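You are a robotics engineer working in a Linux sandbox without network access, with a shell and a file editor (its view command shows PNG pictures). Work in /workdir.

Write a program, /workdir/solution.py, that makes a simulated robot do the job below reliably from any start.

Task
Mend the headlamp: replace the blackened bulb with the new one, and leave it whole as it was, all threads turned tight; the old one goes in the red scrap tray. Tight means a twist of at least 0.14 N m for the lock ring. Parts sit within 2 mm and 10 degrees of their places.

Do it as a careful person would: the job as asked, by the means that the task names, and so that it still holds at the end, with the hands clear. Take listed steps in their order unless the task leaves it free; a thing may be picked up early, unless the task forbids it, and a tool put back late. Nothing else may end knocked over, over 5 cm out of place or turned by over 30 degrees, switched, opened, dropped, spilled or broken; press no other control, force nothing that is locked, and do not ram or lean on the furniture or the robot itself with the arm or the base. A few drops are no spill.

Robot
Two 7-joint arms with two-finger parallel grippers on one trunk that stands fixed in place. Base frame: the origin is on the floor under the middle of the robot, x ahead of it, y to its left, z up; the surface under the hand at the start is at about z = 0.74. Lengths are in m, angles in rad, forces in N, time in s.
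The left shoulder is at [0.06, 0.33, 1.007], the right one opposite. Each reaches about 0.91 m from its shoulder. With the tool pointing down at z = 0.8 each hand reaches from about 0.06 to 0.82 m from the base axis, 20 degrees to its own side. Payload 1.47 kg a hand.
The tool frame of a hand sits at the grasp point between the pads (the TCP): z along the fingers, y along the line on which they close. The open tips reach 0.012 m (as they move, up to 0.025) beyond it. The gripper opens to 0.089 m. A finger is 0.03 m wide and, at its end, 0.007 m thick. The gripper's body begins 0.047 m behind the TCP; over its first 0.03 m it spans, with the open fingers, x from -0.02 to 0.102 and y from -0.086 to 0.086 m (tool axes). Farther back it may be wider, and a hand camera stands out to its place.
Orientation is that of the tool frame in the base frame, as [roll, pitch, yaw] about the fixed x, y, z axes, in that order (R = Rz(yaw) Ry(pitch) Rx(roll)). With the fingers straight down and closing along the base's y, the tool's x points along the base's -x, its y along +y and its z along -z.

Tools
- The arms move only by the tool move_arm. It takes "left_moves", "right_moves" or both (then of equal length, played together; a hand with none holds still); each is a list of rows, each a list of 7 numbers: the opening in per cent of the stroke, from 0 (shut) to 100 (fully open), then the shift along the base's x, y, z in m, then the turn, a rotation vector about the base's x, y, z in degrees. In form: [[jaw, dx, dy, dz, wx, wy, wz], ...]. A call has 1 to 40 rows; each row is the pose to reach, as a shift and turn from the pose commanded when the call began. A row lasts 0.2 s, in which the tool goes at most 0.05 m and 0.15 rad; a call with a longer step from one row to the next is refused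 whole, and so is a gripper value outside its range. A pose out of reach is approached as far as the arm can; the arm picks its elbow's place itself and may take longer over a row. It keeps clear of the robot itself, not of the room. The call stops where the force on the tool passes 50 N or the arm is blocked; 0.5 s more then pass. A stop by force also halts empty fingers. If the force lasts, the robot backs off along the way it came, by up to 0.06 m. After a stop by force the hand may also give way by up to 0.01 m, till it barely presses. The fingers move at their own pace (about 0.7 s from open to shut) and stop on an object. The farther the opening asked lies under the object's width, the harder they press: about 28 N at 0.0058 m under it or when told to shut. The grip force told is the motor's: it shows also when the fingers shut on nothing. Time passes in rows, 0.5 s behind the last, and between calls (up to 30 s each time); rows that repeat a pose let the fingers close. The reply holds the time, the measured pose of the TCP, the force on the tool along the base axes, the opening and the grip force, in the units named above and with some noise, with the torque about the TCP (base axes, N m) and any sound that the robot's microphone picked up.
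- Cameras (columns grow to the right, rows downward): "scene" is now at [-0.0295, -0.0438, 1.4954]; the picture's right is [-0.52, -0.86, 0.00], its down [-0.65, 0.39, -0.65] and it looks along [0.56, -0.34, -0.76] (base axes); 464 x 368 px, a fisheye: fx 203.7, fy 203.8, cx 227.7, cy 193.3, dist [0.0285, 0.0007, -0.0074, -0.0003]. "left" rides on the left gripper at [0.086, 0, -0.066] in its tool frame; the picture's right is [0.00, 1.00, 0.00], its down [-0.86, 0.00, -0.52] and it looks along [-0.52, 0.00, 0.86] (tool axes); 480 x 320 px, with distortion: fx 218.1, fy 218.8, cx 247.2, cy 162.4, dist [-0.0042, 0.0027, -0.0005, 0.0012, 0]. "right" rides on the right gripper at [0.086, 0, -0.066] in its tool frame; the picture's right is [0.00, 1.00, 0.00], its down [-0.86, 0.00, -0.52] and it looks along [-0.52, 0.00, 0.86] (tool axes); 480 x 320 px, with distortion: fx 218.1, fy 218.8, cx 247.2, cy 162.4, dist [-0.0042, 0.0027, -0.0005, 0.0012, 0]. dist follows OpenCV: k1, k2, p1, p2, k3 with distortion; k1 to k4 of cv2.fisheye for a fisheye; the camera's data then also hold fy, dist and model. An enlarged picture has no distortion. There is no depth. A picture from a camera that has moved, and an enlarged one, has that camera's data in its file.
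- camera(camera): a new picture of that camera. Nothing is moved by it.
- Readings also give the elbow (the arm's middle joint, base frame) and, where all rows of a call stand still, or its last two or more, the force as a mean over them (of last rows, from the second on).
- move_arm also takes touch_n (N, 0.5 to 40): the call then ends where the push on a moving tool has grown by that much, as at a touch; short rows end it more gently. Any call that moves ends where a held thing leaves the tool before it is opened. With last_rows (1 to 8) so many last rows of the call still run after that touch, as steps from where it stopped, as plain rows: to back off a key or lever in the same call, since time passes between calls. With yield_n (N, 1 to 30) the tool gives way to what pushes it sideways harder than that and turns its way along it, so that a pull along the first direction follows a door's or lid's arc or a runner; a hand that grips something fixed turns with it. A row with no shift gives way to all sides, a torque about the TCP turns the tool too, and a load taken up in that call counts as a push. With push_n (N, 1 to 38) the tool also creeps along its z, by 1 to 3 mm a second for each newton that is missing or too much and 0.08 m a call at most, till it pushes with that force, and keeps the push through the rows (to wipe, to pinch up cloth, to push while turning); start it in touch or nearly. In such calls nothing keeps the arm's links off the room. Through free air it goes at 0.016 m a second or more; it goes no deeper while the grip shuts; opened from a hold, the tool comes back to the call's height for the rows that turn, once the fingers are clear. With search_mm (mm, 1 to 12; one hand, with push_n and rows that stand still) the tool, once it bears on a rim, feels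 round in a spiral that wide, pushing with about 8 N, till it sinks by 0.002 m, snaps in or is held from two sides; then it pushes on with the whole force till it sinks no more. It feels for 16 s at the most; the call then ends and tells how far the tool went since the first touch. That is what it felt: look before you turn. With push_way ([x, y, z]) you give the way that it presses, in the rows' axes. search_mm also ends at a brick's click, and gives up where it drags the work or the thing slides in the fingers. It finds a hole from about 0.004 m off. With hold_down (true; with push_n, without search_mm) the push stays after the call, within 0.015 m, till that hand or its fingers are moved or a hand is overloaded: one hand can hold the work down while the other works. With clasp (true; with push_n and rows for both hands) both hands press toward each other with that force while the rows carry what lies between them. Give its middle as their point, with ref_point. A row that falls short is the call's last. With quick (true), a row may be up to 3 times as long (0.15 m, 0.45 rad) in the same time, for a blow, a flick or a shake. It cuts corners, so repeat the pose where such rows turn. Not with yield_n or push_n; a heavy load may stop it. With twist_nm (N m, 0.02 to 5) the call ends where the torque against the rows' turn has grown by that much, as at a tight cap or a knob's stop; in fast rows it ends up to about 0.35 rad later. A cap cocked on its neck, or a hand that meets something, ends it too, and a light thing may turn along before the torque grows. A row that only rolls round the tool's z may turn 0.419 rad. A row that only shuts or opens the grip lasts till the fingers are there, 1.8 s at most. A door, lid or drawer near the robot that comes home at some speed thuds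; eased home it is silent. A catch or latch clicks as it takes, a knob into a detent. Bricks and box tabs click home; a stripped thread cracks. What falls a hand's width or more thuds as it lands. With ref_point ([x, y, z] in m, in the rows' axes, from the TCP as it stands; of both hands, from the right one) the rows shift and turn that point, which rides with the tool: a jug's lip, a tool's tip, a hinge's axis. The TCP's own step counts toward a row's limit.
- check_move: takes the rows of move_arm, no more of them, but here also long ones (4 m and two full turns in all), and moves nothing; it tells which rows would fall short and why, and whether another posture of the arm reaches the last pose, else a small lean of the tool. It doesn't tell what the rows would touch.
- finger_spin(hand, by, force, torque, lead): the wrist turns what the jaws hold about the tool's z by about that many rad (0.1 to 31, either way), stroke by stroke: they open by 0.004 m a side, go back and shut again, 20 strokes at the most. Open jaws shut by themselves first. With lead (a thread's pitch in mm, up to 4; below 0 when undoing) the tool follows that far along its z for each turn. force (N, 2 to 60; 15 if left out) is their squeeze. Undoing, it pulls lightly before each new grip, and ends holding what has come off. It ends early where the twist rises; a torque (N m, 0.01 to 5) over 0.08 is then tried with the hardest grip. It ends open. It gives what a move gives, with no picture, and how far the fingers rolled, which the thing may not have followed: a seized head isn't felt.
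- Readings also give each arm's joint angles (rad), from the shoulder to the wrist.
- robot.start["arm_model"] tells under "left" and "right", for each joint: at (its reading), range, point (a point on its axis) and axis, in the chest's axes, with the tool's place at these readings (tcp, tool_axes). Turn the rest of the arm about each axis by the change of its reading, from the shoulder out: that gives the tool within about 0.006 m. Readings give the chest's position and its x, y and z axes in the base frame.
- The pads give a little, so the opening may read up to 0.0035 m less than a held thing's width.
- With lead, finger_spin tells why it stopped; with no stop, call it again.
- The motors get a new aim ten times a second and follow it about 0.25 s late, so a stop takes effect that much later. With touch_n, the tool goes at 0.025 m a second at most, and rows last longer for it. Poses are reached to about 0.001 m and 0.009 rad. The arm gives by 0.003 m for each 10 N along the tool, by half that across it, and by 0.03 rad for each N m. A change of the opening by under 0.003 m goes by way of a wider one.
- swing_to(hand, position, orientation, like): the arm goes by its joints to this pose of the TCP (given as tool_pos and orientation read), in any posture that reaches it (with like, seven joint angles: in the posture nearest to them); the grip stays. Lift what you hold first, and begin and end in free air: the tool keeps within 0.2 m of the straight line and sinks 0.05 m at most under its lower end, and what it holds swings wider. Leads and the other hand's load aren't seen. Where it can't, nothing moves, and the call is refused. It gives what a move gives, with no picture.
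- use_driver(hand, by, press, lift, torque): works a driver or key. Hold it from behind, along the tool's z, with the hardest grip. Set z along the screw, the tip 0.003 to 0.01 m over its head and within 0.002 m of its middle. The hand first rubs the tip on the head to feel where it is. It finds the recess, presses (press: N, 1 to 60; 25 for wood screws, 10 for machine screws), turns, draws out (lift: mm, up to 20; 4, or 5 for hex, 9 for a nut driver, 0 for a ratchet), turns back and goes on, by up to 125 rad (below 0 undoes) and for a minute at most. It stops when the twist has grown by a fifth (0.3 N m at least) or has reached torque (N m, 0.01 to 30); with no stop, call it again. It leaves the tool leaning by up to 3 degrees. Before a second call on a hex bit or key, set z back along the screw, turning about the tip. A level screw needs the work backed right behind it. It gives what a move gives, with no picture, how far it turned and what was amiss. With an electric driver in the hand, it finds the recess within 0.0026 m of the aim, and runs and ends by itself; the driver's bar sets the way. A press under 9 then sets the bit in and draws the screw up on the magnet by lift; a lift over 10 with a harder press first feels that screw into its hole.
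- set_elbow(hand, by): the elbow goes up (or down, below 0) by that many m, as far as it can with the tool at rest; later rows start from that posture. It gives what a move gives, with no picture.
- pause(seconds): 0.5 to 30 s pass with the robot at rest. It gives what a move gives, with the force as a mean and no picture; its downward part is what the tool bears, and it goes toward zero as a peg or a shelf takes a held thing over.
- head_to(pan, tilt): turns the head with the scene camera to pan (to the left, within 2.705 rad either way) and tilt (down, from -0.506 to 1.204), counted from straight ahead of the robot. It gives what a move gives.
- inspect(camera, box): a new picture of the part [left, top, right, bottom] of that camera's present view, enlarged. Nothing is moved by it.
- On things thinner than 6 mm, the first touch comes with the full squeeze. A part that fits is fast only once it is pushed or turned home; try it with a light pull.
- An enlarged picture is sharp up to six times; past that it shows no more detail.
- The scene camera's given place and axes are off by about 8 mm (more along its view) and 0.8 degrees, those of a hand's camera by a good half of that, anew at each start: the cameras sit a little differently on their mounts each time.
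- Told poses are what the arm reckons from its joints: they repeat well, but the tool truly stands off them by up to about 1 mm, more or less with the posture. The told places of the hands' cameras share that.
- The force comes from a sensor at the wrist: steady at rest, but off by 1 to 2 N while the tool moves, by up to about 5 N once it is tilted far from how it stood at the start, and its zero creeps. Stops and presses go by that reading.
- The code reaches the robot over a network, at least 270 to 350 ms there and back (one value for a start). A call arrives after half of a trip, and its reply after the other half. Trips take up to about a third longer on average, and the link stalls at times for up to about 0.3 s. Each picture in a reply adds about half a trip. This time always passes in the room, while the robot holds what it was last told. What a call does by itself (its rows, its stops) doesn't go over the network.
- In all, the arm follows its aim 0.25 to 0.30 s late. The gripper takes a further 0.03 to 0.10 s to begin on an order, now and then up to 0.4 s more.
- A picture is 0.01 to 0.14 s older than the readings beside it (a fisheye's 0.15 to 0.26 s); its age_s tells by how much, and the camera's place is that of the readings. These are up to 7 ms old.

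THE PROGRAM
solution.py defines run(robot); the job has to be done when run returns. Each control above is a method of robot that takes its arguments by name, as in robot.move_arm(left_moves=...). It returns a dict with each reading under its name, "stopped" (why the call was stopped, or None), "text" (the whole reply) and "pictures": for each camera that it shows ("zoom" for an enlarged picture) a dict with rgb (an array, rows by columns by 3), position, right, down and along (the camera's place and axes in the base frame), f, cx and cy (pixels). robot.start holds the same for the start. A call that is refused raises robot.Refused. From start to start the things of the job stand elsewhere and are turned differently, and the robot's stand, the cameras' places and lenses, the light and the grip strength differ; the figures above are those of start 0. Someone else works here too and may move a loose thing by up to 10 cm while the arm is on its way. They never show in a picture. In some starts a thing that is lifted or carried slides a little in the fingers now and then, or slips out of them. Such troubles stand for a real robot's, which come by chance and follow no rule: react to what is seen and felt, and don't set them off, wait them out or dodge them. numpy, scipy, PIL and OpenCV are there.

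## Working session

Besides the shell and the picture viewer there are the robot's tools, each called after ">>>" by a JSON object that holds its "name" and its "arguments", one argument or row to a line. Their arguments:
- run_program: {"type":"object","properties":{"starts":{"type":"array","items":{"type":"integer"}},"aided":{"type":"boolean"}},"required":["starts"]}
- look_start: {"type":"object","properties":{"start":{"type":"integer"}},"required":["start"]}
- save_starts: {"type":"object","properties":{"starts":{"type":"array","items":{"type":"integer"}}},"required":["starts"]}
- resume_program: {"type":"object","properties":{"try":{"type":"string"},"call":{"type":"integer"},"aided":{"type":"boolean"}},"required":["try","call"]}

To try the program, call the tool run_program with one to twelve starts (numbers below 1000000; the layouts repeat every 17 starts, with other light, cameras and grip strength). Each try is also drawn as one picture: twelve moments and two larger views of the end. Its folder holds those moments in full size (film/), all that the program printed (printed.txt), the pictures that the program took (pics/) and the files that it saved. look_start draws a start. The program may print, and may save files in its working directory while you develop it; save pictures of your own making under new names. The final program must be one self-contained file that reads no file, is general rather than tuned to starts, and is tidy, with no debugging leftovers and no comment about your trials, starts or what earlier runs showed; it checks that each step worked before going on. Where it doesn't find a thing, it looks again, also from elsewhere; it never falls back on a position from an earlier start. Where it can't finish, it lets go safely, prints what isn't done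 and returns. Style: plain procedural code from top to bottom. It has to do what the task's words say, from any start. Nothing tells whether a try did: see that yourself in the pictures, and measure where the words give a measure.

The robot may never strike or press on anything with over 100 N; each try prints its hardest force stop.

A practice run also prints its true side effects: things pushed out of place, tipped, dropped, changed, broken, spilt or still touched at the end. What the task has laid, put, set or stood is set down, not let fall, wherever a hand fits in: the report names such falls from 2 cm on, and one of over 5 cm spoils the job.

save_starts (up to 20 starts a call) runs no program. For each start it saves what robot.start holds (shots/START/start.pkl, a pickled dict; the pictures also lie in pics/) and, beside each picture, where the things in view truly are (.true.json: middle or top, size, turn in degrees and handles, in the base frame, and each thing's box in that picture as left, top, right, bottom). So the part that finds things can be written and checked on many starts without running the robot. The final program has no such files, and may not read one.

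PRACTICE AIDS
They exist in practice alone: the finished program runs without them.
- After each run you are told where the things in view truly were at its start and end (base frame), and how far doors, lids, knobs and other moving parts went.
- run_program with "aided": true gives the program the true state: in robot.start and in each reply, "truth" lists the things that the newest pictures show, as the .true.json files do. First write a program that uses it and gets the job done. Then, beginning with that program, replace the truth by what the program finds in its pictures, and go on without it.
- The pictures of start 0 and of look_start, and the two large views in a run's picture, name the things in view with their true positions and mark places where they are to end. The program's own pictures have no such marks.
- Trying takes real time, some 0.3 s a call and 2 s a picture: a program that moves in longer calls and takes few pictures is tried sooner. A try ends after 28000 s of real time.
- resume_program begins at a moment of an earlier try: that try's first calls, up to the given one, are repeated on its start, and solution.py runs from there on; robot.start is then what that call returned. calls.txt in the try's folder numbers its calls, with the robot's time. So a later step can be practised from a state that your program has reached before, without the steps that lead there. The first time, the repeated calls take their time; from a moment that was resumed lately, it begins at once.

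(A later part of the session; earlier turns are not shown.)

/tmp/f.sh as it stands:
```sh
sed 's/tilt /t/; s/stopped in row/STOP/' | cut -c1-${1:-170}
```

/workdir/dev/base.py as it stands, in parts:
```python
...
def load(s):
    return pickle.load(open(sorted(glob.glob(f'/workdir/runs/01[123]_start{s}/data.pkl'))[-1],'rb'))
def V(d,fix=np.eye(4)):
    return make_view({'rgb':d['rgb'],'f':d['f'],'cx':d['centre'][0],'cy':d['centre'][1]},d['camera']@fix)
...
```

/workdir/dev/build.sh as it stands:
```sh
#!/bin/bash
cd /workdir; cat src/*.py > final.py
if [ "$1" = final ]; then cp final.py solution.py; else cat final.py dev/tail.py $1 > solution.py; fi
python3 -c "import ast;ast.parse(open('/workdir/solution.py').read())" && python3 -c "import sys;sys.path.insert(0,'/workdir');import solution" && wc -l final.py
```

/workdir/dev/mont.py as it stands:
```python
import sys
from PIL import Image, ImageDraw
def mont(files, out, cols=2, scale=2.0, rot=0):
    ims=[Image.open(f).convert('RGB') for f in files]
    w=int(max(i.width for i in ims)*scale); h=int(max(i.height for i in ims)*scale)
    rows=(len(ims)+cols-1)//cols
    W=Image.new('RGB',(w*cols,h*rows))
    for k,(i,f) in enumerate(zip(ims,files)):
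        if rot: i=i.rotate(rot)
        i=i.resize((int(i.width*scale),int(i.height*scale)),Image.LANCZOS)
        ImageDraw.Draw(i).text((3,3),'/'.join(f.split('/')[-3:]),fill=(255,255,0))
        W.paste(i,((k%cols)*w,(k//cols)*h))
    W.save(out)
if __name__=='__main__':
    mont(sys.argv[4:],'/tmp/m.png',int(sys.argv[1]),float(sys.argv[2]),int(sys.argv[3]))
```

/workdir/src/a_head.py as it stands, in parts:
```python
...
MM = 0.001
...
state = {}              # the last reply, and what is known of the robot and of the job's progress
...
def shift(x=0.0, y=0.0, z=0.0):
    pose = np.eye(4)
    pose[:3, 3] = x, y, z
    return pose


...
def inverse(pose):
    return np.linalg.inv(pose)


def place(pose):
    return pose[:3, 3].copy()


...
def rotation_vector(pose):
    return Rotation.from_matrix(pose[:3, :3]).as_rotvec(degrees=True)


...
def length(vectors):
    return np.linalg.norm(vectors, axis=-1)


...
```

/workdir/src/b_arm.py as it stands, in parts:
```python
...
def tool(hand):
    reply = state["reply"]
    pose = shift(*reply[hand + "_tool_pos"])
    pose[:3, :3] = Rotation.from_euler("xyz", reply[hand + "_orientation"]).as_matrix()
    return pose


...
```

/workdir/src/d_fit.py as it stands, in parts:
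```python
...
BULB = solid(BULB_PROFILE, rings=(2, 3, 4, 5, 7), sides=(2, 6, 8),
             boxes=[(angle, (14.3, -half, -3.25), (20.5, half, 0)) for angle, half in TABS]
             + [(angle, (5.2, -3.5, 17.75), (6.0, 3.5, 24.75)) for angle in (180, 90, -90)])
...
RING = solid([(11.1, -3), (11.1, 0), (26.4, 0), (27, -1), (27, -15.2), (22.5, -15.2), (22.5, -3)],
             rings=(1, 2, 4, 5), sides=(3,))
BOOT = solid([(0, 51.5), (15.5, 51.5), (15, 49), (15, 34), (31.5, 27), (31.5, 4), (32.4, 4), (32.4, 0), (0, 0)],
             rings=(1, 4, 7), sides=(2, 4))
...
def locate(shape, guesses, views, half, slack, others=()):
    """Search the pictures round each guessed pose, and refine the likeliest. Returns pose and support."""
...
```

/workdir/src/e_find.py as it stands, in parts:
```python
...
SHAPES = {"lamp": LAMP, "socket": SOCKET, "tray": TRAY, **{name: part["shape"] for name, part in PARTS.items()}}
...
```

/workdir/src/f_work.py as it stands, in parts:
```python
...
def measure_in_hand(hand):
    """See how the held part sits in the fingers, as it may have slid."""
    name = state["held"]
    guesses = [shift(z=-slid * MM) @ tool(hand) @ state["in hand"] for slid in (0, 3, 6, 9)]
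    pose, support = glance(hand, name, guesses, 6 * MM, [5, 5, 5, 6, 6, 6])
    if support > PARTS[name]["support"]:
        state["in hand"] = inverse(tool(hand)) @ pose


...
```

```bash
cd /workdir; python3 - <<'E'
import glob,re
for R in sorted(glob.glob('runs/031_*')+glob.glob('runs/035_*')+glob.glob('runs/039_*')+glob.glob('runs/046_*')):
    L=open(R+'/log.txt').read().split('\n')
    for i,l in enumerate(L):
        if re.search(r'> bear \w+ -2.5',l):
            j=max(k for k in range(i) if 'LOCATE boot 4' in L[k])
            mv=re.search(r'sup (\S+) moved (.*\])',L[j])
            t=re.search(r'\] tilt (\S+)@',L[i-2]).group(1)
            k=next(k for k in range(i,len(L)) if '->' in L[k])
            F=re.search(r'F \[(.*?)\]',L[i-2]).group(1)
            ov=[re.search(r'over (\S+)',x).group(1) for x in L[j:i] if ' over ' in x]
            print(R[5:],'tilt',t,'sup',mv.group(1),mv.group(2),'over',ov,'feel' if any('feel_in' in x for x in L[j:i]) else '','F',F,L[k].split()[-1],k-i-1)
E
```

```text
031_start35 tilt 0.6 sup 0.66 [-0.9  0.5  0.1] [ 0.5  0.1 -0.1] over ['-1.0']  F -5.8 -3.3  9.8 True 8
031_start36 tilt 0.2 sup 0.71 [ 0.3 -0.4 -0.2] [-0.1 -0.1 -0. ] over ['4.8'] feel F -4.9 -2.1 10.  True 4
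031_start37 tilt 0.7 sup 0.72 [-0.5 -0.3  0.4] [ 0.4  0.6 -0. ] over ['-0.4']  F -5.6  3.3 10.3 True 4
031_start39 tilt 0.3 sup 0.70 [-0.6  0.1 -0.3] [ 0.2  0.3 -0. ] over ['-0.6']  F -5.3 -2.6 10.2 True 4
031_start47 tilt 0.4 sup 0.74 [ 0.1 -0.4 -1.3] [-0. -0.  0.] over ['-2.0']  F -3.4  1.1  9.3 True 5
031_start48 tilt 0.6 sup 0.73 [-0.2 -0.2  0.1] [ 0.4  0.3 -0. ] over ['5.4'] feel F -4.7 -3.2  9.3 True 4
031_start49 tilt 0.6 sup 0.73 [0.4 0.5 1.7] [ 0.4  0.3 -0. ] over ['-0.3']  F -5.5  2.6 10.  True 5
031_start50 tilt 0.4 sup 0.70 [0.6 0.1 1.5] [ 0.2 -0.4  0. ] over ['-0.7']  F -5.4  1.7  9.8 True 4
031_start51 tilt 0.6 sup 0.70 [-0.1 -0.2 -0.3] [-0.  -0.2 -0. ] over ['-0.3']  F -3.8 -3.   9.3 True 4
031_start60 tilt 0.1 sup 0.70 [0.5 0.3 1.3] [-0.2 -0.2  0. ] over ['-1.0']  F -5.4  3.2 10.  True 4
035_start52 tilt 0.4 sup 0.71 [ 0.2  0.1 -0.1] [-0.1 -0.2 -0. ] over ['-0.8']  F -6.4 -2.2 10.3 True 5
035_start53 tilt 0.7 sup 0.70 [ 0.8 -1.1  0.2] [-0.3 -0.6 -0. ] over ['4.7'] feel F -4.4 -1.4 10.5 True 4
035_start54 tilt 2.3 sup 0.50 [0.1 1.3 2. ] [ 3.7  0.7 -0.1] over ['5.1'] feel F  0.9  0.  10.  True 5
035_start55 tilt 0.3 sup 0.73 [ 0.2  0.1 -0.2] [-0.1 -0.   0.3] over ['-1.2']  F -5.4  3.5 10.  True 5
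035_start56 tilt 0.6 sup 0.68 [-0.2 -0.   0. ] [ 0.2  0.2 -0.1] over ['0.4']  F -5.4 -3.1  9.7 True 9
035_start57 tilt 0.4 sup 0.72 [-0.5 -0.4 -0.2] [-0.3  0.  -0. ] over ['-1.3']  F -6.8  5.4 10.6 True 5
035_start58 tilt 0.6 sup 0.73 [0.5 1.1 0.2] [ 0.4 -0.4 -0.7] over ['-0.2']  F -8.6  1.6 10.2 True 4
035_start59 tilt 0.4 sup 0.69 [-0.2 -0.1  0.3] [-0.2  0.1 -0. ] over ['-0.4']  F -4.1  2.2  9.9 True 5
035_start61 tilt 0.3 sup 0.72 [-0.4 -0.5  0.2] [-0.2  0.1 -0. ] over ['4.2'] feel F -5.1  2.   9.4 True 4
035_start62 tilt 0.5 sup 0.76 [-0.6  1.2 -0. ] [ 0.3 -0.4 -0. ] over ['-0.9']  F -6.4  2.3 10.1 True 4
035_start68 tilt 0.4 sup 0.75 [-0.6  0.2 -0.1] [ 0.2  0.3 -0. ] over ['-0.7']  F -3.9 -2.9  9.4 True 4
035_start77 tilt 0.7 sup 0.70 [-0.   0.2  0.3] [-0.2  0.2  0. ] over ['-0.6']  F -5.4  2.4  9.4 True 5
039_start102 tilt 0.0 sup 0.72 [ 0.1 -0.   0. ] [ 0.2  0.  -0. ] over ['-0.3']  F -1.2 -0.7  9.6 True 4
039_start111 tilt 0.6 sup 0.74 [ 0.1  0.6 -0.8] [ 0.1 -0.2 -0. ] over ['-1.8']  F -5.7  2.  10.1 True 5
039_start64 tilt 0.3 sup 0.74 [ 0.1  0.1 -0.3] [ 0.1 -0.1  0. ] over ['21.2'] feel F -2.4  1.8  9.3 True 4
039_start65 tilt 0.1 sup 0.72 [ 0.2 -0.  -0.2] [-0.  -0.2 -0. ] over ['-0.4']  F -4.3 -2.3  9.3 True 4
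039_start67 tilt 0.0 sup 0.75 [-0.1 -0.4 -0. ] [-0. -0. -0.] over ['-0.9']  F -5.1  2.6  9.8 True 4
039_start69 tilt 0.8 sup 0.71 [-0.2  0.  -0.3] [ 0.3  0.1 -0. ] over ['-0.5']  F -1.5 -2.5 10.3 True 7
039_start72 tilt 0.3 sup 0.74 [-0.4  0.2 -0.6] [-0.1  0.2 -0. ] over ['-0.6']  F -5.7  1.8  9.7 True 6
039_start73 tilt 0.4 sup 0.72 [ 0.3 -0.1 -0.5] [ 0.2  0.  -0. ] over ['-0.8']  F -3.7 -2.5  9.5 True 4
039_start79 tilt 0.7 sup 0.73 [0.5 0.4 0.4] [ 0.3 -0.4  0. ] over ['-0.2']  F -5.8  0.4 10.2 True 4
039_start85 tilt 0.4 sup 0.67 [ 0.1 -0.  -0.1] [ 0.2  0.  -0. ] over ['-0.3']  F -3.2 -3.8  9.7 True 6
039_start90 tilt 0.5 sup 0.70 [ 0.2 -0.4 -0.2] [ 0.1 -0.2 -0. ] over ['-0.8']  F -8.7 -3.8 10.3 True 8
039_start94 tilt 0.3 sup 0.71 [0.6 0.2 0.8] [ 0.1 -0.3  0. ] over ['-0.8']  F -4.4  3.  10.3 True 5
046_start119 tilt 0.2 sup 0.70 [ 0.3  0.4 -0. ] [-0.1 -0.1 -0. ] over ['-0.2']  F -4.4 -2.2  9.5 True 4
046_start120 tilt 0.1 sup 0.70 [-0.6  0.2 -0.1] [0.2 0.2 0.1] over ['4.5'] feel F -4.2 -3.4  9.7 True 4
046_start122 tilt 0.2 sup 0.67 [0.1 0.6 1.6] [-0.1  0.1 -0. ] over ['0.6']  F -5.2  2.7  9.9 True 4
046_start124 tilt 0.3 sup 0.73 [ 0.3 -0.1 -1.1] [-0.3 -0.7 -0. ] over ['-0.5']  F -4.4 -1.9  9.5 True 4
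046_start126 tilt 0.5 sup 0.73 [-0.2 -0.1  0. ] [-0.  0. -0.] over ['-0.4']  F -4.5  2.4  9.4 True 4
046_start128 tilt 2.4 sup 0.50 [0.1 0.6 4.5] [ 2.9  0.6 -0. ] over ['3.2']  F -3.1  1.4  9.5 False 10
046_start128 tilt 0.2 sup 0.70 [-0.   0.1 -0.2] [-0.   0.1 -0. ] over ['-1.6']  F -4.5  4.   9.5 True 7
046_start129 tilt 0.1 sup 0.73 [-0.5 -0.  -0.2] [-0.1  0.  -0. ] over ['-0.2']  F -6.4  3.8  9.4 True 5
046_start131 tilt 0.5 sup 0.73 [-0.3 -0.1  0.3] [-0.3  0.3  0. ] over ['-0.6']  F -5.7  1.6  9.1 True 7
046_start133 tilt 0.5 sup 0.72 [ 0.9 -0.1 -0.1] [ 0.1 -0.3 -0. ] over ['-0.6']  F -3.8 -2.  10.3 True 5
046_start135 tilt 0.3 sup 0.73 [ 0.1 -0.6 -0.3] [-0.3  0.1 -0. ] over ['4.1'] feel F -4.5  1.6 10.4 True 4
046_start136 tilt 3.4 sup 0.61 [-0.1 -0.4  5.7] [-2.7  1.7 -0. ] over ['1.8']  F -2.8 -1.6 10.4 False 10
046_start136 tilt 0.1 sup 0.69 [-0.5 -1.   4.7] [-0.1 -0.1 -0. ] over ['-1.1']  F -8.9 -3.2  9.8 True 7
046_start145 tilt 0.2 sup 0.74 [-0.  -0.5 -0.4] [-0.2  0.1 -0. ] over ['-1.3']  F -3.4  2.7  9.8 True 4
```

```bash
cd /workdir; for s in 128 136; do grep -n "LOCATE boot" runs/046_start$s/log.txt | /tmp/f.sh 170 | tail -9; done; grep "LOCATE boot" runs/035_start54/log.txt | /tmp/f.sh 170 | tail -4;  ls runs/046_start128/fit_*boot.jpg runs/046_start136/fit_*boot.jpg | tr '\n' ' '
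```

```text
419: 914.4 c355 LOCATE boot 293 3 [438.6  18.8 801.8] t164.4@-5 yaw -9.3 sup 0.06  15.6s
427: 947.8 c367 LOCATE boot 4 3 [391.  -20.9 739.3] t0.4@-17 yaw 0.0 sup 0.72  1.6s
435: 962.5 c372 LOCATE boot 1 1 [390.7 -20.7 739.3] t0.5@-37 yaw -10.3 sup 0.66 moved [-0.3  0.2 -0. ] [ 0.2  0.1 -0. ] 0.2s
453: 990.8 c388 LOCATE boot 4 1 [659.8  51.5 895.9] t3.1@-81 yaw 0.0 sup 0.50 moved [0.1 0.6 4.5] [ 2.9  0.6 -0. ] 0.5s
494:1044.6 c420 LOCATE boot 4 1 [459.9  69.8 798.7] t1.8@104 yaw -0.0 sup 0.70 moved [ 0.1 -0.5  1. ] [-2.  -0.5 -0.1] 0.6s
518:1085.1 c440 LOCATE boot 5 3 [460.   69.7 739.4] t0.3@-27 yaw 0.0 sup 0.68  2.2s
526:1099.7 c445 LOCATE boot 1 1 [459.7  69.9 739.4] t0.5@-33 yaw -0.5 sup 0.67 moved [-0.3  0.2 -0. ] [ 0.1  0.2 -0. ] 0.1s
544:1127.3 c461 LOCATE boot 4 1 [659.5  50.7 891.9] t0.1@-121 yaw 0.0 sup 0.70 moved [-0.   0.1 -0.2] [-0.   0.1 -0. ] 0.6s
595:1200.0 c502 LOCATE boot 5 3 [659.4  50.6 832.8] t0.4@-18 yaw 0.0 sup 0.67  2.1s
55: 135.9 c65 LOCATE boot 4 1 [ 539.8 -209.8  798.2] t0.1@-168 yaw -20.0 sup 0.64 moved [ 0.  -0.2 -0. ] [-0.  -0.1 -0. ] 0.8s
72: 166.2 c78 LOCATE boot 5 3 [ 539.9 -209.3  739.6] t0.1@102 yaw -0.0 sup 0.68  2.3s
461:1027.6 c382 LOCATE boot 1 1 [ 539.8 -209.4  739.6] t0.2@71 yaw -20.0 sup 0.69 moved [-0.1 -0.1 -0. ] [-0.1  0.1  0. ] 0.2s
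479:1054.5 c398 LOCATE boot 4 1 [660.8 -50.1 896.4] t3.1@59 yaw -0.3 sup 0.61 moved [-0.1 -0.4  5.7] [-2.7  1.7 -0. ] 0.6s
521:1110.2 c431 LOCATE boot 4 1 [499.9  69.7 798.2] t0.6@64 yaw 20.3 sup 0.58 moved [-0.1 -0.4 -0. ] [-0.6  0.4  0. ] 0.7s
541:1148.8 c447 LOCATE boot 5 3 [499.3  71.2 740. ] t0.3@-65 yaw 0.0 sup 0.66  2.5s
552:1173.3 c455 LOCATE boot 1 1 [499.6  70.7 740. ] t0.1@106 yaw 19.7 sup 0.68 moved [ 0.3 -0.5 -0. ] [-0.4 -0.2  0. ] 0.2s
570:1200.8 c471 LOCATE boot 4 1 [659.9 -50.3 896.4] t0.2@-54 yaw 0.1 sup 0.69 moved [-0.5 -1.   4.7] [-0.1 -0.1 -0. ] 0.7s
614:1262.4 c505 LOCATE boot 5 3 [660.2 -50.  832.1] t0.1@68 yaw -0.0 sup 0.68  2.5s
 139.5 c77 LOCATE boot 4 3 [460.   30.2 739.5] t0.3@-40 yaw 0.0 sup 0.68  1.1s
 662.8 c267 LOCATE boot 1 1 [459.4  30.6 739.5] t0.5@-52 yaw -0.1 sup 0.69 moved [-0.5  0.4 -0. ] [ 0.2  0.1 -0. ] 0.5s
 682.3 c277 LOCATE boot 4 1 [659.9  49.4 893.6] t3.5@-79 yaw 0.2 sup 0.50 moved [0.1 1.3 2. ] [ 3.7  0.7 -0.1] 1.6s
 740.9 c307 LOCATE boot 4 3 [659.4  49.7 832.5] t0.3@-46 yaw -0.0 sup 0.67  1.4s
runs/046_start128/fit_029_boot.jpg runs/046_start128/fit_060_boot.jpg runs/046_start128/fit_070_boot.jpg runs/046_start128/fit_083_boot.jpg runs/046_start128/fit_341_boot.jpg runs/046_start128/fit_355_boot.jpg runs/046_start128/fit_367_boot.jpg runs/046_start128/fit_372_boot.jpg runs/046_start128/fit_388_boot.jpg runs/046_start128/fit_420_boot.jpg runs/046_start128/fit_440_boot.jpg runs/046_start128/fit_445_boot.jpg runs/046_start128/fit_461_boot.jpg runs/046_start128/fit_502_boot.jpg runs/046_start136/fit_028_boot.jpg runs/046_start136/fit_055_boot.jpg runs/046_start136/fit_065_boot.jpg runs/046_start136/fit_078_boot.jpg runs/046_start136/fit_382_boot.jpg runs/046_start136/fit_398_boot.jpg runs/046_start136/fit_431_boot.jpg runs/046_start136/fit_447_boot.jpg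 runs/046_start136/fit_455_boot.jpg runs/046_start136/fit_471_boot.jpg runs/046_start136/fit_505_boot.jpg 
```

```bash
cd /workdir; python3 dev/mont.py 3 1.0 0 runs/046_start128/fit_{388,420,461}_boot.jpg runs/046_start136/fit_{398,431,471}_boot.jpg runs/035_start54/fit_277_boot.jpg
```

```text
(no output)
```

View /tmp/m.png

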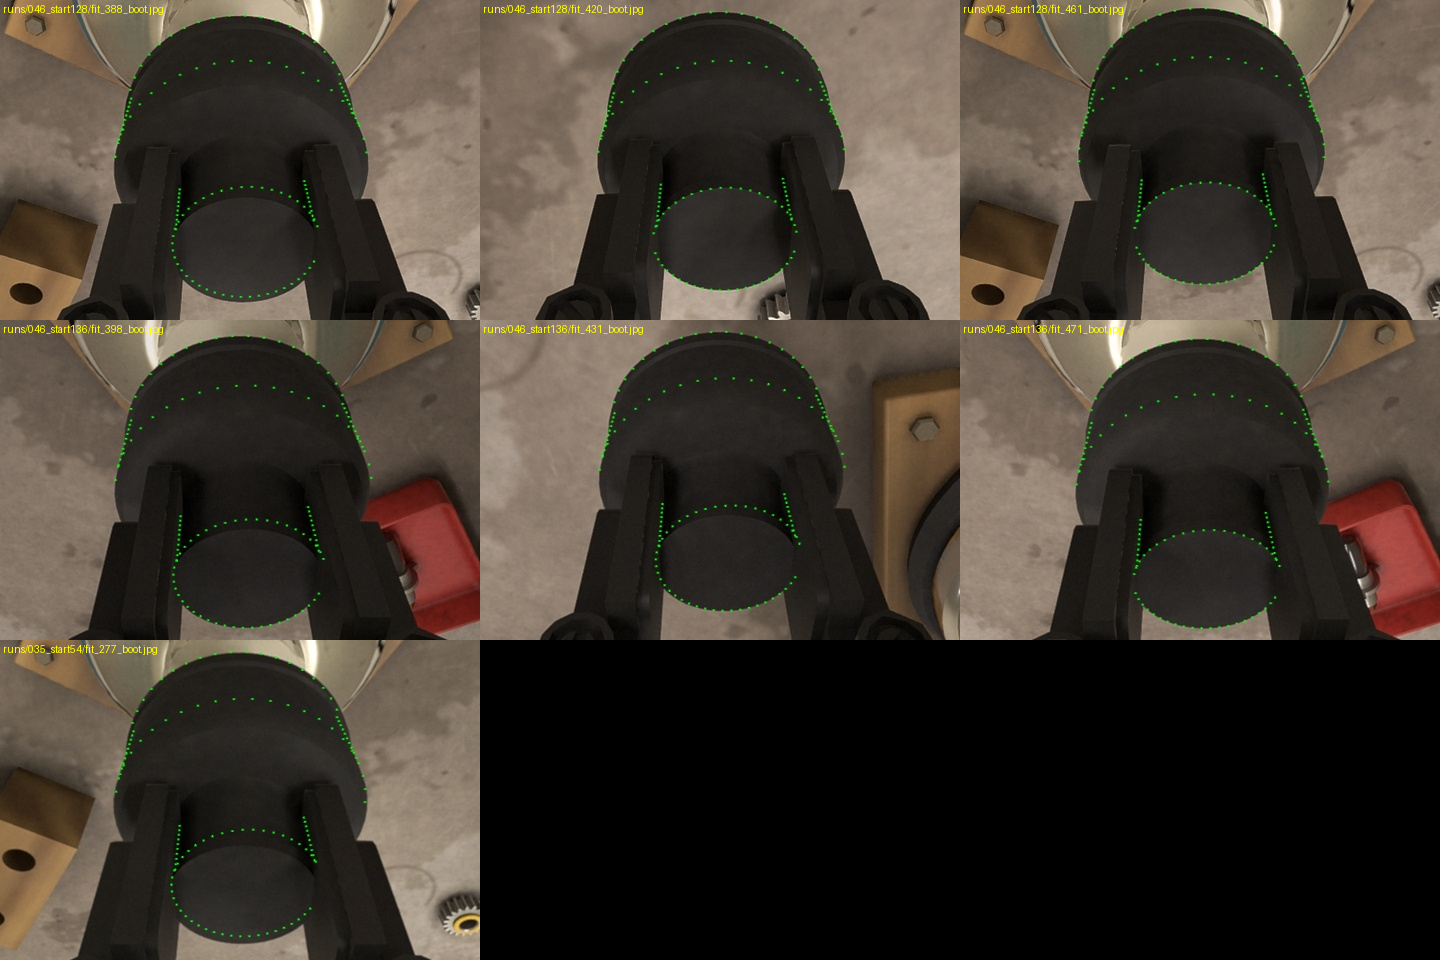

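```bash
cd /workdir; cat > /tmp/t_inhand.py <<'E'
import sys,re; sys.path.insert(0,'/workdir/dev')
from base import *
np.set_printoptions(precision=1)
NM={'boot':BOOT,'ring':RING,'bulb':BULB}
for R in sys.argv[1:]:
    for f in sorted(glob.glob(R+'/fit_*.pkl')):
        D=pickle.load(open(f,'rb'))
        if len(D['guesses'])!=4 or len(D['views'])!=1: continue
        views=[V(d) for d in D['views']]
        others=[(SHAPES[s] if isinstance(s,str) else s,p) for s,p in D['others'] if s is not None]
        g0=D['guesses'][0]
        G=[shift(z=s*MM)@g0 for s in (0,-3,3,-6,6,-9,9)]
        pose,sup=locate(NM[D['shape']],G,views,D['half'],D['slack'],others)
        d=(place(pose)-place(D['pose']))*1000; r=rotation_vector(pose@inverse(D['pose']))
        big=length(place(pose)-place(g0))>0.003
        if length(d)>0.8 or length(r)>1 or abs(sup-D['sup'])>0.03 or big:
            print('*' if length(d)>0.8 or length(r)>1 else ' ',f[5:-4],'sup %.2f>%.2f'%(D['sup'],sup),'old',(place(D['pose'])-place(g0))*1000,rotation_vector(D['pose']@inverse(g0)),'new',(place(pose)-place(g0))*1000,rotation_vector(pose@inverse(g0)),flush=True)
E
(python3 /tmp/t_inhand.py runs/046_* runs/035_start5* > /tmp/i1.txt 2>&1 & python3 /tmp/t_inhand.py runs/039_* runs/035_start[67]* > /tmp/i2.txt 2>&1; wait); cat /tmp/i1.txt /tmp/i2.txt | cut -c1-150
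```

```text
  046_start119/fit_188_bulb sup 0.65>0.65 old [ 2.2 -2.4  0.3] [3.1 0.3 4.9] new [ 2.2 -2.4  0.3] [3.1 0.3 4.9]
  046_start119/fit_220_bulb sup 0.61>0.61 old [ -0.3  -1.2 -10.3] [4.  0.5 1.4] new [ -0.3  -1.2 -10.3] [4.  0.5 1.4]
  046_start122/fit_190_bulb sup 0.52>0.52 old [ 0.1  0.5 -3.6] [ 0.6 -0.4  1.8] new [ 0.1  0.5 -3.6] [ 0.6 -0.4  1.8]
* 046_start128/fit_388_boot sup 0.50>0.69 old [0.1 0.6 4.5] [ 2.9  0.6 -0. ] new [ 0.3 -0.2  5.4] [ 0.5 -0.  -0. ]
  046_start129/fit_106_ring sup 0.73>0.73 old [-0.1  0.4 -4.4] [ 0.1  0.1 -0. ] new [-0.1  0.4 -4.4] [ 0.1  0.1 -0. ]
  046_start129/fit_189_bulb sup 0.65>0.65 old [  0.1  -0.4 -12.2] [-0.5 -0.5  4.8] new [  0.1  -0.4 -12.2] [-0.5 -0.5  4.8]
* 046_start131/fit_197_bulb sup 0.65>0.67 old [-0.6  0.8 -1.4] [-1.1 -0.2  0.2] new [-0.3  0.3 -0.5] [-0.4  0.1  0.1]
* 046_start135/fit_108_ring sup 0.76>0.80 old [0.2 0.2 0.3] [ 0.3 -0.   0.1] new [-0.1 -0.4  0.8] [-0.3  0.1 -0. ]
* 046_start136/fit_329_ring sup 0.60>0.61 old [-0.4 -0.1 -0.1] [-0.2  0.   0. ] new [1.1 0.4 1.3] [ 0.4 -0.6  0.1]
* 046_start136/fit_398_boot sup 0.61>0.67 old [-0.1 -0.4  5.7] [-2.7  1.7 -0. ] new [ 0.  -0.1  4.7] [-0.  -0.2 -0. ]
* 046_start136/fit_431_boot sup 0.58>0.71 old [-0.1 -0.4 -0. ] [-0.6  0.4  0. ] new [-0.1 -0.1 -1. ] [ 2.6 -0.7  0.2]
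  046_start136/fit_471_boot sup 0.69>0.69 old [-0.5 -1.   4.7] [-0.1 -0.1 -0. ] new [-0.5 -1.   4.7] [-0.1 -0.1 -0. ]
* 046_start145/fit_323_boot sup 0.74>0.75 old [-0.  -0.5 -0.4] [-0.2  0.1 -0. ] new [ 0.2 -1.2 -0. ] [-0.6  0.1 -1.8]
* 035_start53/fit_066_boot sup 0.53>0.67 old [-1.2 -2.4  3. ] [-1.6  0.2 -0.1] new [-0.2 -0.2  4.1] [-0.1  0.1  0. ]
  035_start53/fit_176_bulb sup 0.67>0.67 old [-0.5  0.6 -4.1] [-0.3  0.   4.1] new [-0.5  0.6 -4.1] [-0.3  0.   4.1]
  035_start54/fit_186_bulb sup 0.58>0.58 old [-0.8 -0.5 -5. ] [-0.1 -0.2  2.9] new [-0.8 -0.5 -5. ] [-0.1 -0.2  2.9]
* 035_start54/fit_277_boot sup 0.50>0.69 old [0.1 1.3 2. ] [ 3.7  0.7 -0.1] new [0.4 0.1 3.5] [0.3 0.  0. ]
* 035_start57/fit_180_bulb sup 0.61>0.61 old [-0.1  0.4 -1.3] [-0.8 -0.1  0.2] new [ 0.2  0.  -0.5] [-0.3  0.1  0.2]
* 035_start57/fit_186_bulb sup 0.65>0.68 old [-0.6  0.8 -1.3] [-1.  -0.3 -0.1] new [ 0.2 -0.3  0.8] [ 0.8  0.6 -0.1]
* 035_start58/fit_059_boot sup 0.71>0.72 old [-0.  -0.3  0.4] [-0.2 -0.  -0. ] new [ 0.1 -0.3  0.4] [-0.1 -0.1  4.2]
* 035_start58/fit_262_boot sup 0.73>0.75 old [0.5 1.1 0.2] [ 0.4 -0.4 -0.7] new [0.5 1.1 0.2] [ 0.4 -0.4 -2.5]
* 035_start59/fit_100_ring sup 0.68>0.70 old [-0.8  0.3 -0.7] [ 0.5 -0.2  0. ] new [-0.9 -0.6  0.1] [-0.2  0.1  0.1]
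  039_start102/fit_226_bulb sup 0.61>0.61 old [-1.8 -1.8 -8.4] [-1.3  2.8 -2.1] new [-1.8 -1.8 -8.4] [-1.3  2.8 -2.1]
  039_start111/fit_271_bulb sup 0.59>0.59 old [-2.4 -2.9 -2.9] [-3.6  1.7 -2.5] new [-2.4 -2.9 -2.9] [-3.5  1.7 -2.4]
* 039_start67/fit_230_ring sup 0.73>0.73 old [-0.5  0.3  0.3] [0.2 0.4 0. ] new [0.6 0.  1.4] [-0.2 -0.3 -0. ]
  039_start72/fit_110_ring sup 0.68>0.68 old [ 0.4  0.4 -7.4] [ 1.  -0.5  0. ] new [ 0.4  0.4 -7.4] [ 1.  -0.5  0. ]
  039_start72/fit_244_ring sup 0.75>0.75 old [-0.1 -0.2 -3. ] [-1.1  0.4  0.1] new [-0.1 -0.2 -3. ] [-1.   0.4  0. ]
* 039_start79/fit_064_boot sup 0.73>0.73 old [-0.3  0.  -0.1] [-0.1 -0.1 -0. ] new [-0.3  0.  -0. ] [-0.1 -0.1  1.7]
* 039_start79/fit_216_ring sup 0.70>0.71 old [0.3 0.2 0.4] [ 0.2 -0.3 -0.2] new [0.9 0.  1. ] [-0.2 -0.5 -0.1]
* 039_start85/fit_331_boot sup 0.67>0.69 old [ 0.1 -0.  -0.1] [ 0.2  0.  -0. ] new [0.2 0.1 0.6] [0.1 0.5 2.2]
* 039_start90/fit_170_bulb sup 0.67>0.67 old [-0.1  0.6 -0.7] [ 0.8 -0.3  0.2] new [-0.2  0.3  0. ] [ 0.3 -0.1  0.1]
* 035_start61/fit_062_boot sup 0.75>0.76 old [ 0.1 -0.2 -0.1] [-0.1 -0.   2.1] new [ 0.1 -0.2 -0.1] [-0.1 -0.  -3.2]
  035_start61/fit_100_ring sup 0.70>0.70 old [-0.   0.1 -6.7] [ 0.8 -0.4  0. ] new [-0.   0.1 -6.7] [ 0.8 -0.4  0. ]
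* 035_start61/fit_176_bulb sup 0.63>0.65 old [-1.   1.7 -2.1] [-1.5 -1.1 -0.6] new [ 0.   0.7 -0.1] [-0.6  0.1 -0.3]
  035_start61/fit_215_ring sup 0.79>0.79 old [ 0.3 -0.4 -3.6] [ 0.6  0.4 -0. ] new [ 0.3 -0.4 -3.6] [ 0.6  0.4 -0. ]
* 035_start62/fit_063_boot sup 0.73>0.74 old [-0.1  0.2 -0.1] [-0.1 -0.1  0. ] new [-0.1  0.3 -0. ] [-0.  -0.1 -1.9]
  035_start77/fit_108_ring sup 0.73>0.73 old [-1.3 -1.4 -4. ] [-0.7  0.6 -0. ] new [-1.3 -1.4 -4. ] [-0.7  0.6 -0. ]
```

```bash
cd /workdir; python3 - <<'E'
def sub(p,old,new):
    s=open(p).read(); assert s.count(old)==1,(p,old,s.count(old)); open(p,'w').write(s.replace(old,new))
sub('src/f_work.py','''[shift(z=-slid * MM) @ tool(hand) @ state["in hand"] for slid in (0, 3, 6, 9)]''','''[shift(z=slid * MM) @ tool(hand) @ state["in hand"] for slid in (0, -3, 3, -6, 6, -9, 9, -12)]''')
E
for s in 119 129; do grep -n -A28 "LOCATE bulb 4 1" runs/046_start$s/log.txt | sed -E 's/q3 .* st [0-9]+//' | /tmp/f.sh 150 | tail -32; echo; done
```

```text
299- 714.4 c251     r 27 {'touch_n': 5} [661.  -49.1 884.5] t0.2@61 yaw -129.9  w 18.2 F [-0.2  0.1  0.5] Mz 0.010 STOP 17 (right hand): the force on 
300- 714.4 c251   over 4.3
301- 714.4 c251 > measure_in_hand right
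302: 714.4 c252 LOCATE bulb 4 1 [660.7 -49.3 857. ] t0.2@-94 yaw -179.9 sup 0.73 moved [-0.3 -0.2 -0.4] [ 0.3  0.1 -0.1] 1.6s
303- 714.4 c252   in hand [  0.3  -0.1 -27.5] t0.4@25 yaw -50.0
304- 717.6 c253     r 1 {'twist_nm': 0.05} [661.  -49.1 884.5] t0.2@61 yaw -129.9  w 18.2 F [-0.7 -0.2  0.1] Mz 0.010   
305- 717.6 c253 > feel_in right 8 2
306- 735.1 c254     r 5 {'push_n': 8, 'push_way': [0, 0, -1], 'search_mm': 2} [660.6 -49.3 880.1] t0.4@-134 yaw -129.3  w 18.2 F [-1.6 -0.6  7.2] Mz -
307- 735.1 c254 > bear right 1
308- 736.5 c255     r 3  [660.6 -49.2 880.2] t0.1@172 yaw -130.2  w 18.2 F [-0.7 -0.3  4.7] Mz 0.030   
309- 738.0 c256     r 3  [660.6 -49.2 880.2] t0.1@-169 yaw -130.3  w 18.2 F [ 0.3 -0.1  3.3] Mz 0.020   
310- 739.4 c257     r 3  [660.6 -49.2 880.2] t0.1@140 yaw -130.3  w 18.2 F [ 0.1 -0.1  3.5] Mz 0.020   
311- 740.9 c258     r 3  [660.4 -49.4 880.2] t0.2@-158 yaw -130.2  w 18.2 F [1.9 1.1 3.1] Mz 0.020   
312- 742.3 c259     r 3  [660.4 -49.4 880.2] t0.3@-148 yaw -130.2  w 18.2 F [2.7 1.7 1.9] Mz 0.010   
313- 743.8 c260     r 3  [660.4 -49.4 880.2] t0.3@-148 yaw -130.2  w 18.2 F [2.6 1.6 1.7] Mz 0.010   
314- 743.8 c260   -> True
315- 743.8 c260 > release right
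316- 745.2 c261     r 2  [660.1 -50.5 879.2] t0.2@-11 yaw -130.2  w 33.7 F [ 0.2 -0.3  0.9] Mz 0.020   
317- 747.3 c262     r 6  [660.3 -50.5 919.8] t0.2@-11 yaw -130.3  w 33.7 F [ 0.  -0.2  0.1] Mz 0.010   
318- 747.3 c262 > find new bulb
319- 747.3 c262 > examine new bulb False
320- 751.3 c263     r 15  [677.3 -65.6 989.2] t2.8@-153 yaw 145.0  w 33.7 F [-0.2 -0.2  0.3] Mz 0.020   
321- 753.2 c264     r 2  [677.3 -65.5 989.3] t2.8@-153 yaw 145.0  w 88.8 F [-0.1 -0.1  0.2] Mz 0.020   
322- 757.8 c266     r 16  [665.9 -28.4 989.2] t3.3@-155 yaw -119.8  w 88.8 F [ 0.1 -0.9  0.2] Mz 0.030   
323- 762.6 c268     r 17  [635.1 -41.1 989.2] t0.1@-64 yaw -25.0  w 88.8 F [-0.1 -0.2  0.2] Mz 0.010   
324- 762.6 c269 LOCATE body 4 3 [660.6 -49.3 853.6] t0.2@-138 yaw 0.0 sup 0.58  1.9s
325- 762.6 c269 LOCATE bulb 60 3 [660.5 -49.3 853.7] t0.0@-117 yaw -178.6 sup 0.59  9.6s
326- 762.6 c269 > work_on ring
327- 762.6 c269 > plan ring
328- 762.6 c269   plan right tool [469.7  98.8 763.9] t0.1@166 yaw 90.0 slant 0 w 55 goal [660.5 -49.3 857.5] tilt 0.0@0 yaw 172.0 3.2s
329- 762.6 c269 > grasp right ring
330- 779.2 c270     r 2  [635.1 -41.1 989.2] t0.1@-64 yaw -25.0  w 70.9 F [-0.2 -0.2  0.3] Mz 0.010   

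269- 591.0 c225     l 28 {'touch_n': 5} [659.6 146.4 886.2] t8.7@-108 yaw 71.0  w 17.9 F [-0.4  0.   0.4] Mz -0.010 STOP 17 (left hand): the force on 
270- 591.0 c225   over 3.8
271- 591.0 c225 > measure_in_hand left
272: 591.0 c226 LOCATE bulb 4 1 [661.  150.9 856.7] t0.4@39 yaw -179.2 sup 0.68 moved [-0.1  0.3 -0.3] [-0.3  0.7  0.6] 11.0s
273- 591.0 c226   in hand [  0.2   0.1 -29.9] t9.0@-1 yaw 109.8
274- 594.5 c227     l 1 {'twist_nm': 0.05} [658.7 146.6 886.1] t8.7@-108 yaw 71.0  w 17.9 F [ 0.   0.2 -0.4] Mz -0.010   
275- 594.5 c227 > feel_in left 8 2
276- 605.0 c228     l 5 {'push_n': 8, 'push_way': [0, 0, -1], 'search_mm': 2} [659.2 146.4 881.6] t8.6@-107 yaw 70.4  w 17.9 F [-0.9  0.5  1.1] Mz -0.
277- 605.0 c228 > bear left 1
278- 605.0 c228   -> True
279- 605.0 c228 > release left
280- 606.5 c229     l 2  [659.2 146.5 881.5] t8.6@-106 yaw 70.4  w 33.6 F [-0.2  0.   0.1] Mz -0.010   
281- 608.8 c230     l 7  [658.6 140.6 921. ] t8.6@-107 yaw 70.4  w 33.6 F [-0.1  0.2 -0.1] Mz -0.020   
282- 608.8 c230 > find new bulb
283- 608.8 c230 > examine new bulb False
284- 611.6 c231     l 9  [640.8 139.5 986.2] t0.3@-129 yaw 33.4  w 33.6 F [-0.5 -0.2  0.2] Mz -0.010   
285- 613.3 c232     l 2  [639.8 139.3 986.2] t0.3@-129 yaw 33.4  w 88.8 F [-0.3 -0.1  0.1] Mz -0.010   
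286- 618.0 c234     l 16  [674.4 132.5 986.7] t0.3@178 yaw 128.3  w 88.8 F [-0.5 -0.1  0. ] Mz 0.000   
287- 622.6 c236     l 16  [678.2 166.2 986.4] t0.2@163 yaw -136.5  w 88.8 F [-0.7  0.   0.3] Mz 0.000   
288- 622.6 c237 LOCATE body 4 3 [660.4 150.1 854.3] t0.2@51 yaw 0.0 sup 0.59  12.2s
289- 622.6 c237 LOCATE bulb 60 3 [660.2 150.1 853.6] t0.1@-65 yaw 179.6 sup 0.59  47.2s
290- 622.6 c237 > work_on ring
291- 622.6 c237 > plan ring
292- 622.6 c237   plan left tool [540.2 309.6 763.8] t0.1@168 yaw 19.8 slant 0 w 55 goal [660.  149.8 857.6] tilt 0.0@0 yaw 172.0 7.6s
293- 622.6 c237 > grasp left ring
294- 642.5 c238     l 2  [678.2 166.2 986.4] t0.2@163 yaw -136.5  w 70.8 F [-0.4 -0.2  0.2] Mz -0.010   
295- 649.9 c239     l 32  [540.5 309.2 803.5] t0.0@-70 yaw 19.6  w 70.8 F [-0.5  0.   0.2] Mz -0.010   
296- 649.9 c240 LOCATE ring 1 1 [540.2 309.7 755.1] t0.0@96 yaw 9.8 sup 0.75 moved [-0.   0.1 -0. ] [-0.   0.1  0. ] 1.2s
297- 652.2 c241     l 3  [539.6 310.3 803.5] t0.0@-70 yaw 19.7  w 70.8 F [-0.5  0.1  0.4] Mz 0.000   
298- 655.1 c242     l 7 {'touch_n': 8} [540.4 309.4 764.1] t0.0@-70 yaw 20.1  w 70.8 F [-0.3 -0.3  0.1] Mz -0.010   
299- 656.6 c243     l 3  [540.4 309.4 764.2] t0.5@85 yaw 19.6  w 70.8 F [-0.4 -0.2  0.1] Mz 0.000   
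300- 658.0 c244     l 2  [540.3 309.5 764.1] t0.5@85 yaw 19.6  w 54.5 F [-0.3 -0.2  0.1] Mz -0.010   
```

View /workdir/runs/046_start136/film.png

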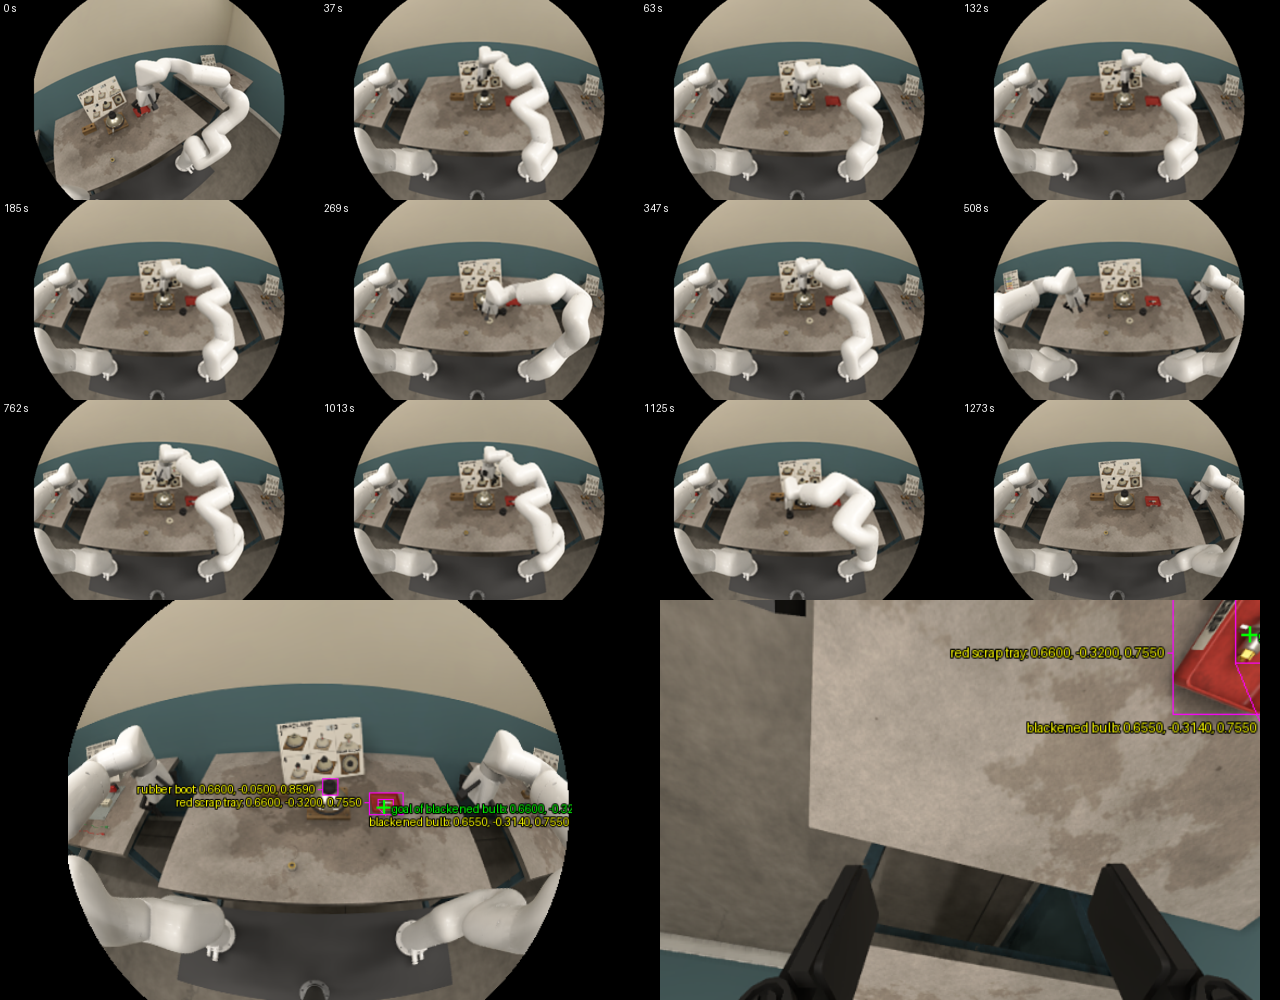

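```bash
cd /workdir; cat dev/drops.py; cp final.py /tmp/final_046.py; dev/build.sh dev/drops.py
```

```text
# ================= dev: test drops
import zlib as _zlib
_carry=[None,0]; _count={}; _todo={}
_Rplain=_R
class _R(_Rplain):
    def __init__(s,r):
        _Rplain.__init__(s,r)
        g=np.random.default_rng(_zlib.crc32(r.start['pictures']['scene']['rgb'].tobytes())+SEED)
        opts=[('boot',1),('ring',1),('old bulb',1),('new bulb',1),('ring',2),('boot',2)]
        for k in g.choice(6,NDROP,replace=False): _todo[opts[k]]=g.uniform(0,1)
    def move_arm(s,**a):
        f=_Rplain.__getattr__(s,'move_arm'); k=[q for q in a if 'moves' in q][0]; rows=a[k]
        if _carry[0] and state['held'] and len(a)==1:
            for i,row in enumerate(rows):
                p=place(tool(k[:-6]))+row[1:4]
                if length((p-_carry[1])[:2])>=_carry[2] and p[2]>_carry[1][2]-0.2:
                    L('DROP',_carry[0],p); print('test drop',_carry[0]); _carry[0]=None
                    x=f(**{k:rows[:i+1]}); w=x[k[:-6]+'_width']
                    f(**{k:[[min(100,100*(w+0.025)/STROKE),0,0,0,0,0,0]]*6})
                    x=f(**{k:[[0,0,0,0,0,0,0]]*6}); x['stopped']='test'; return x
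        return f(**a)
_hover=hover_over
def hover_over(hand,goal):
    n=state['held']; _count[n]=_count.get(n,0)+1; key=(n,_count[n])
    if key in _todo:
        p=place(tool(hand)); _carry[:]=[key,p,0.95*_todo.pop(key)*length((place(tool_for(goal))-p)[:2])]
        try: return _hover(hand,goal)
        except Setback:
            _count[n]-=1; raise
        finally: _carry[0]=None
    return _hover(hand,goal)
SEED=0; NDROP=2
1471 final.py
```

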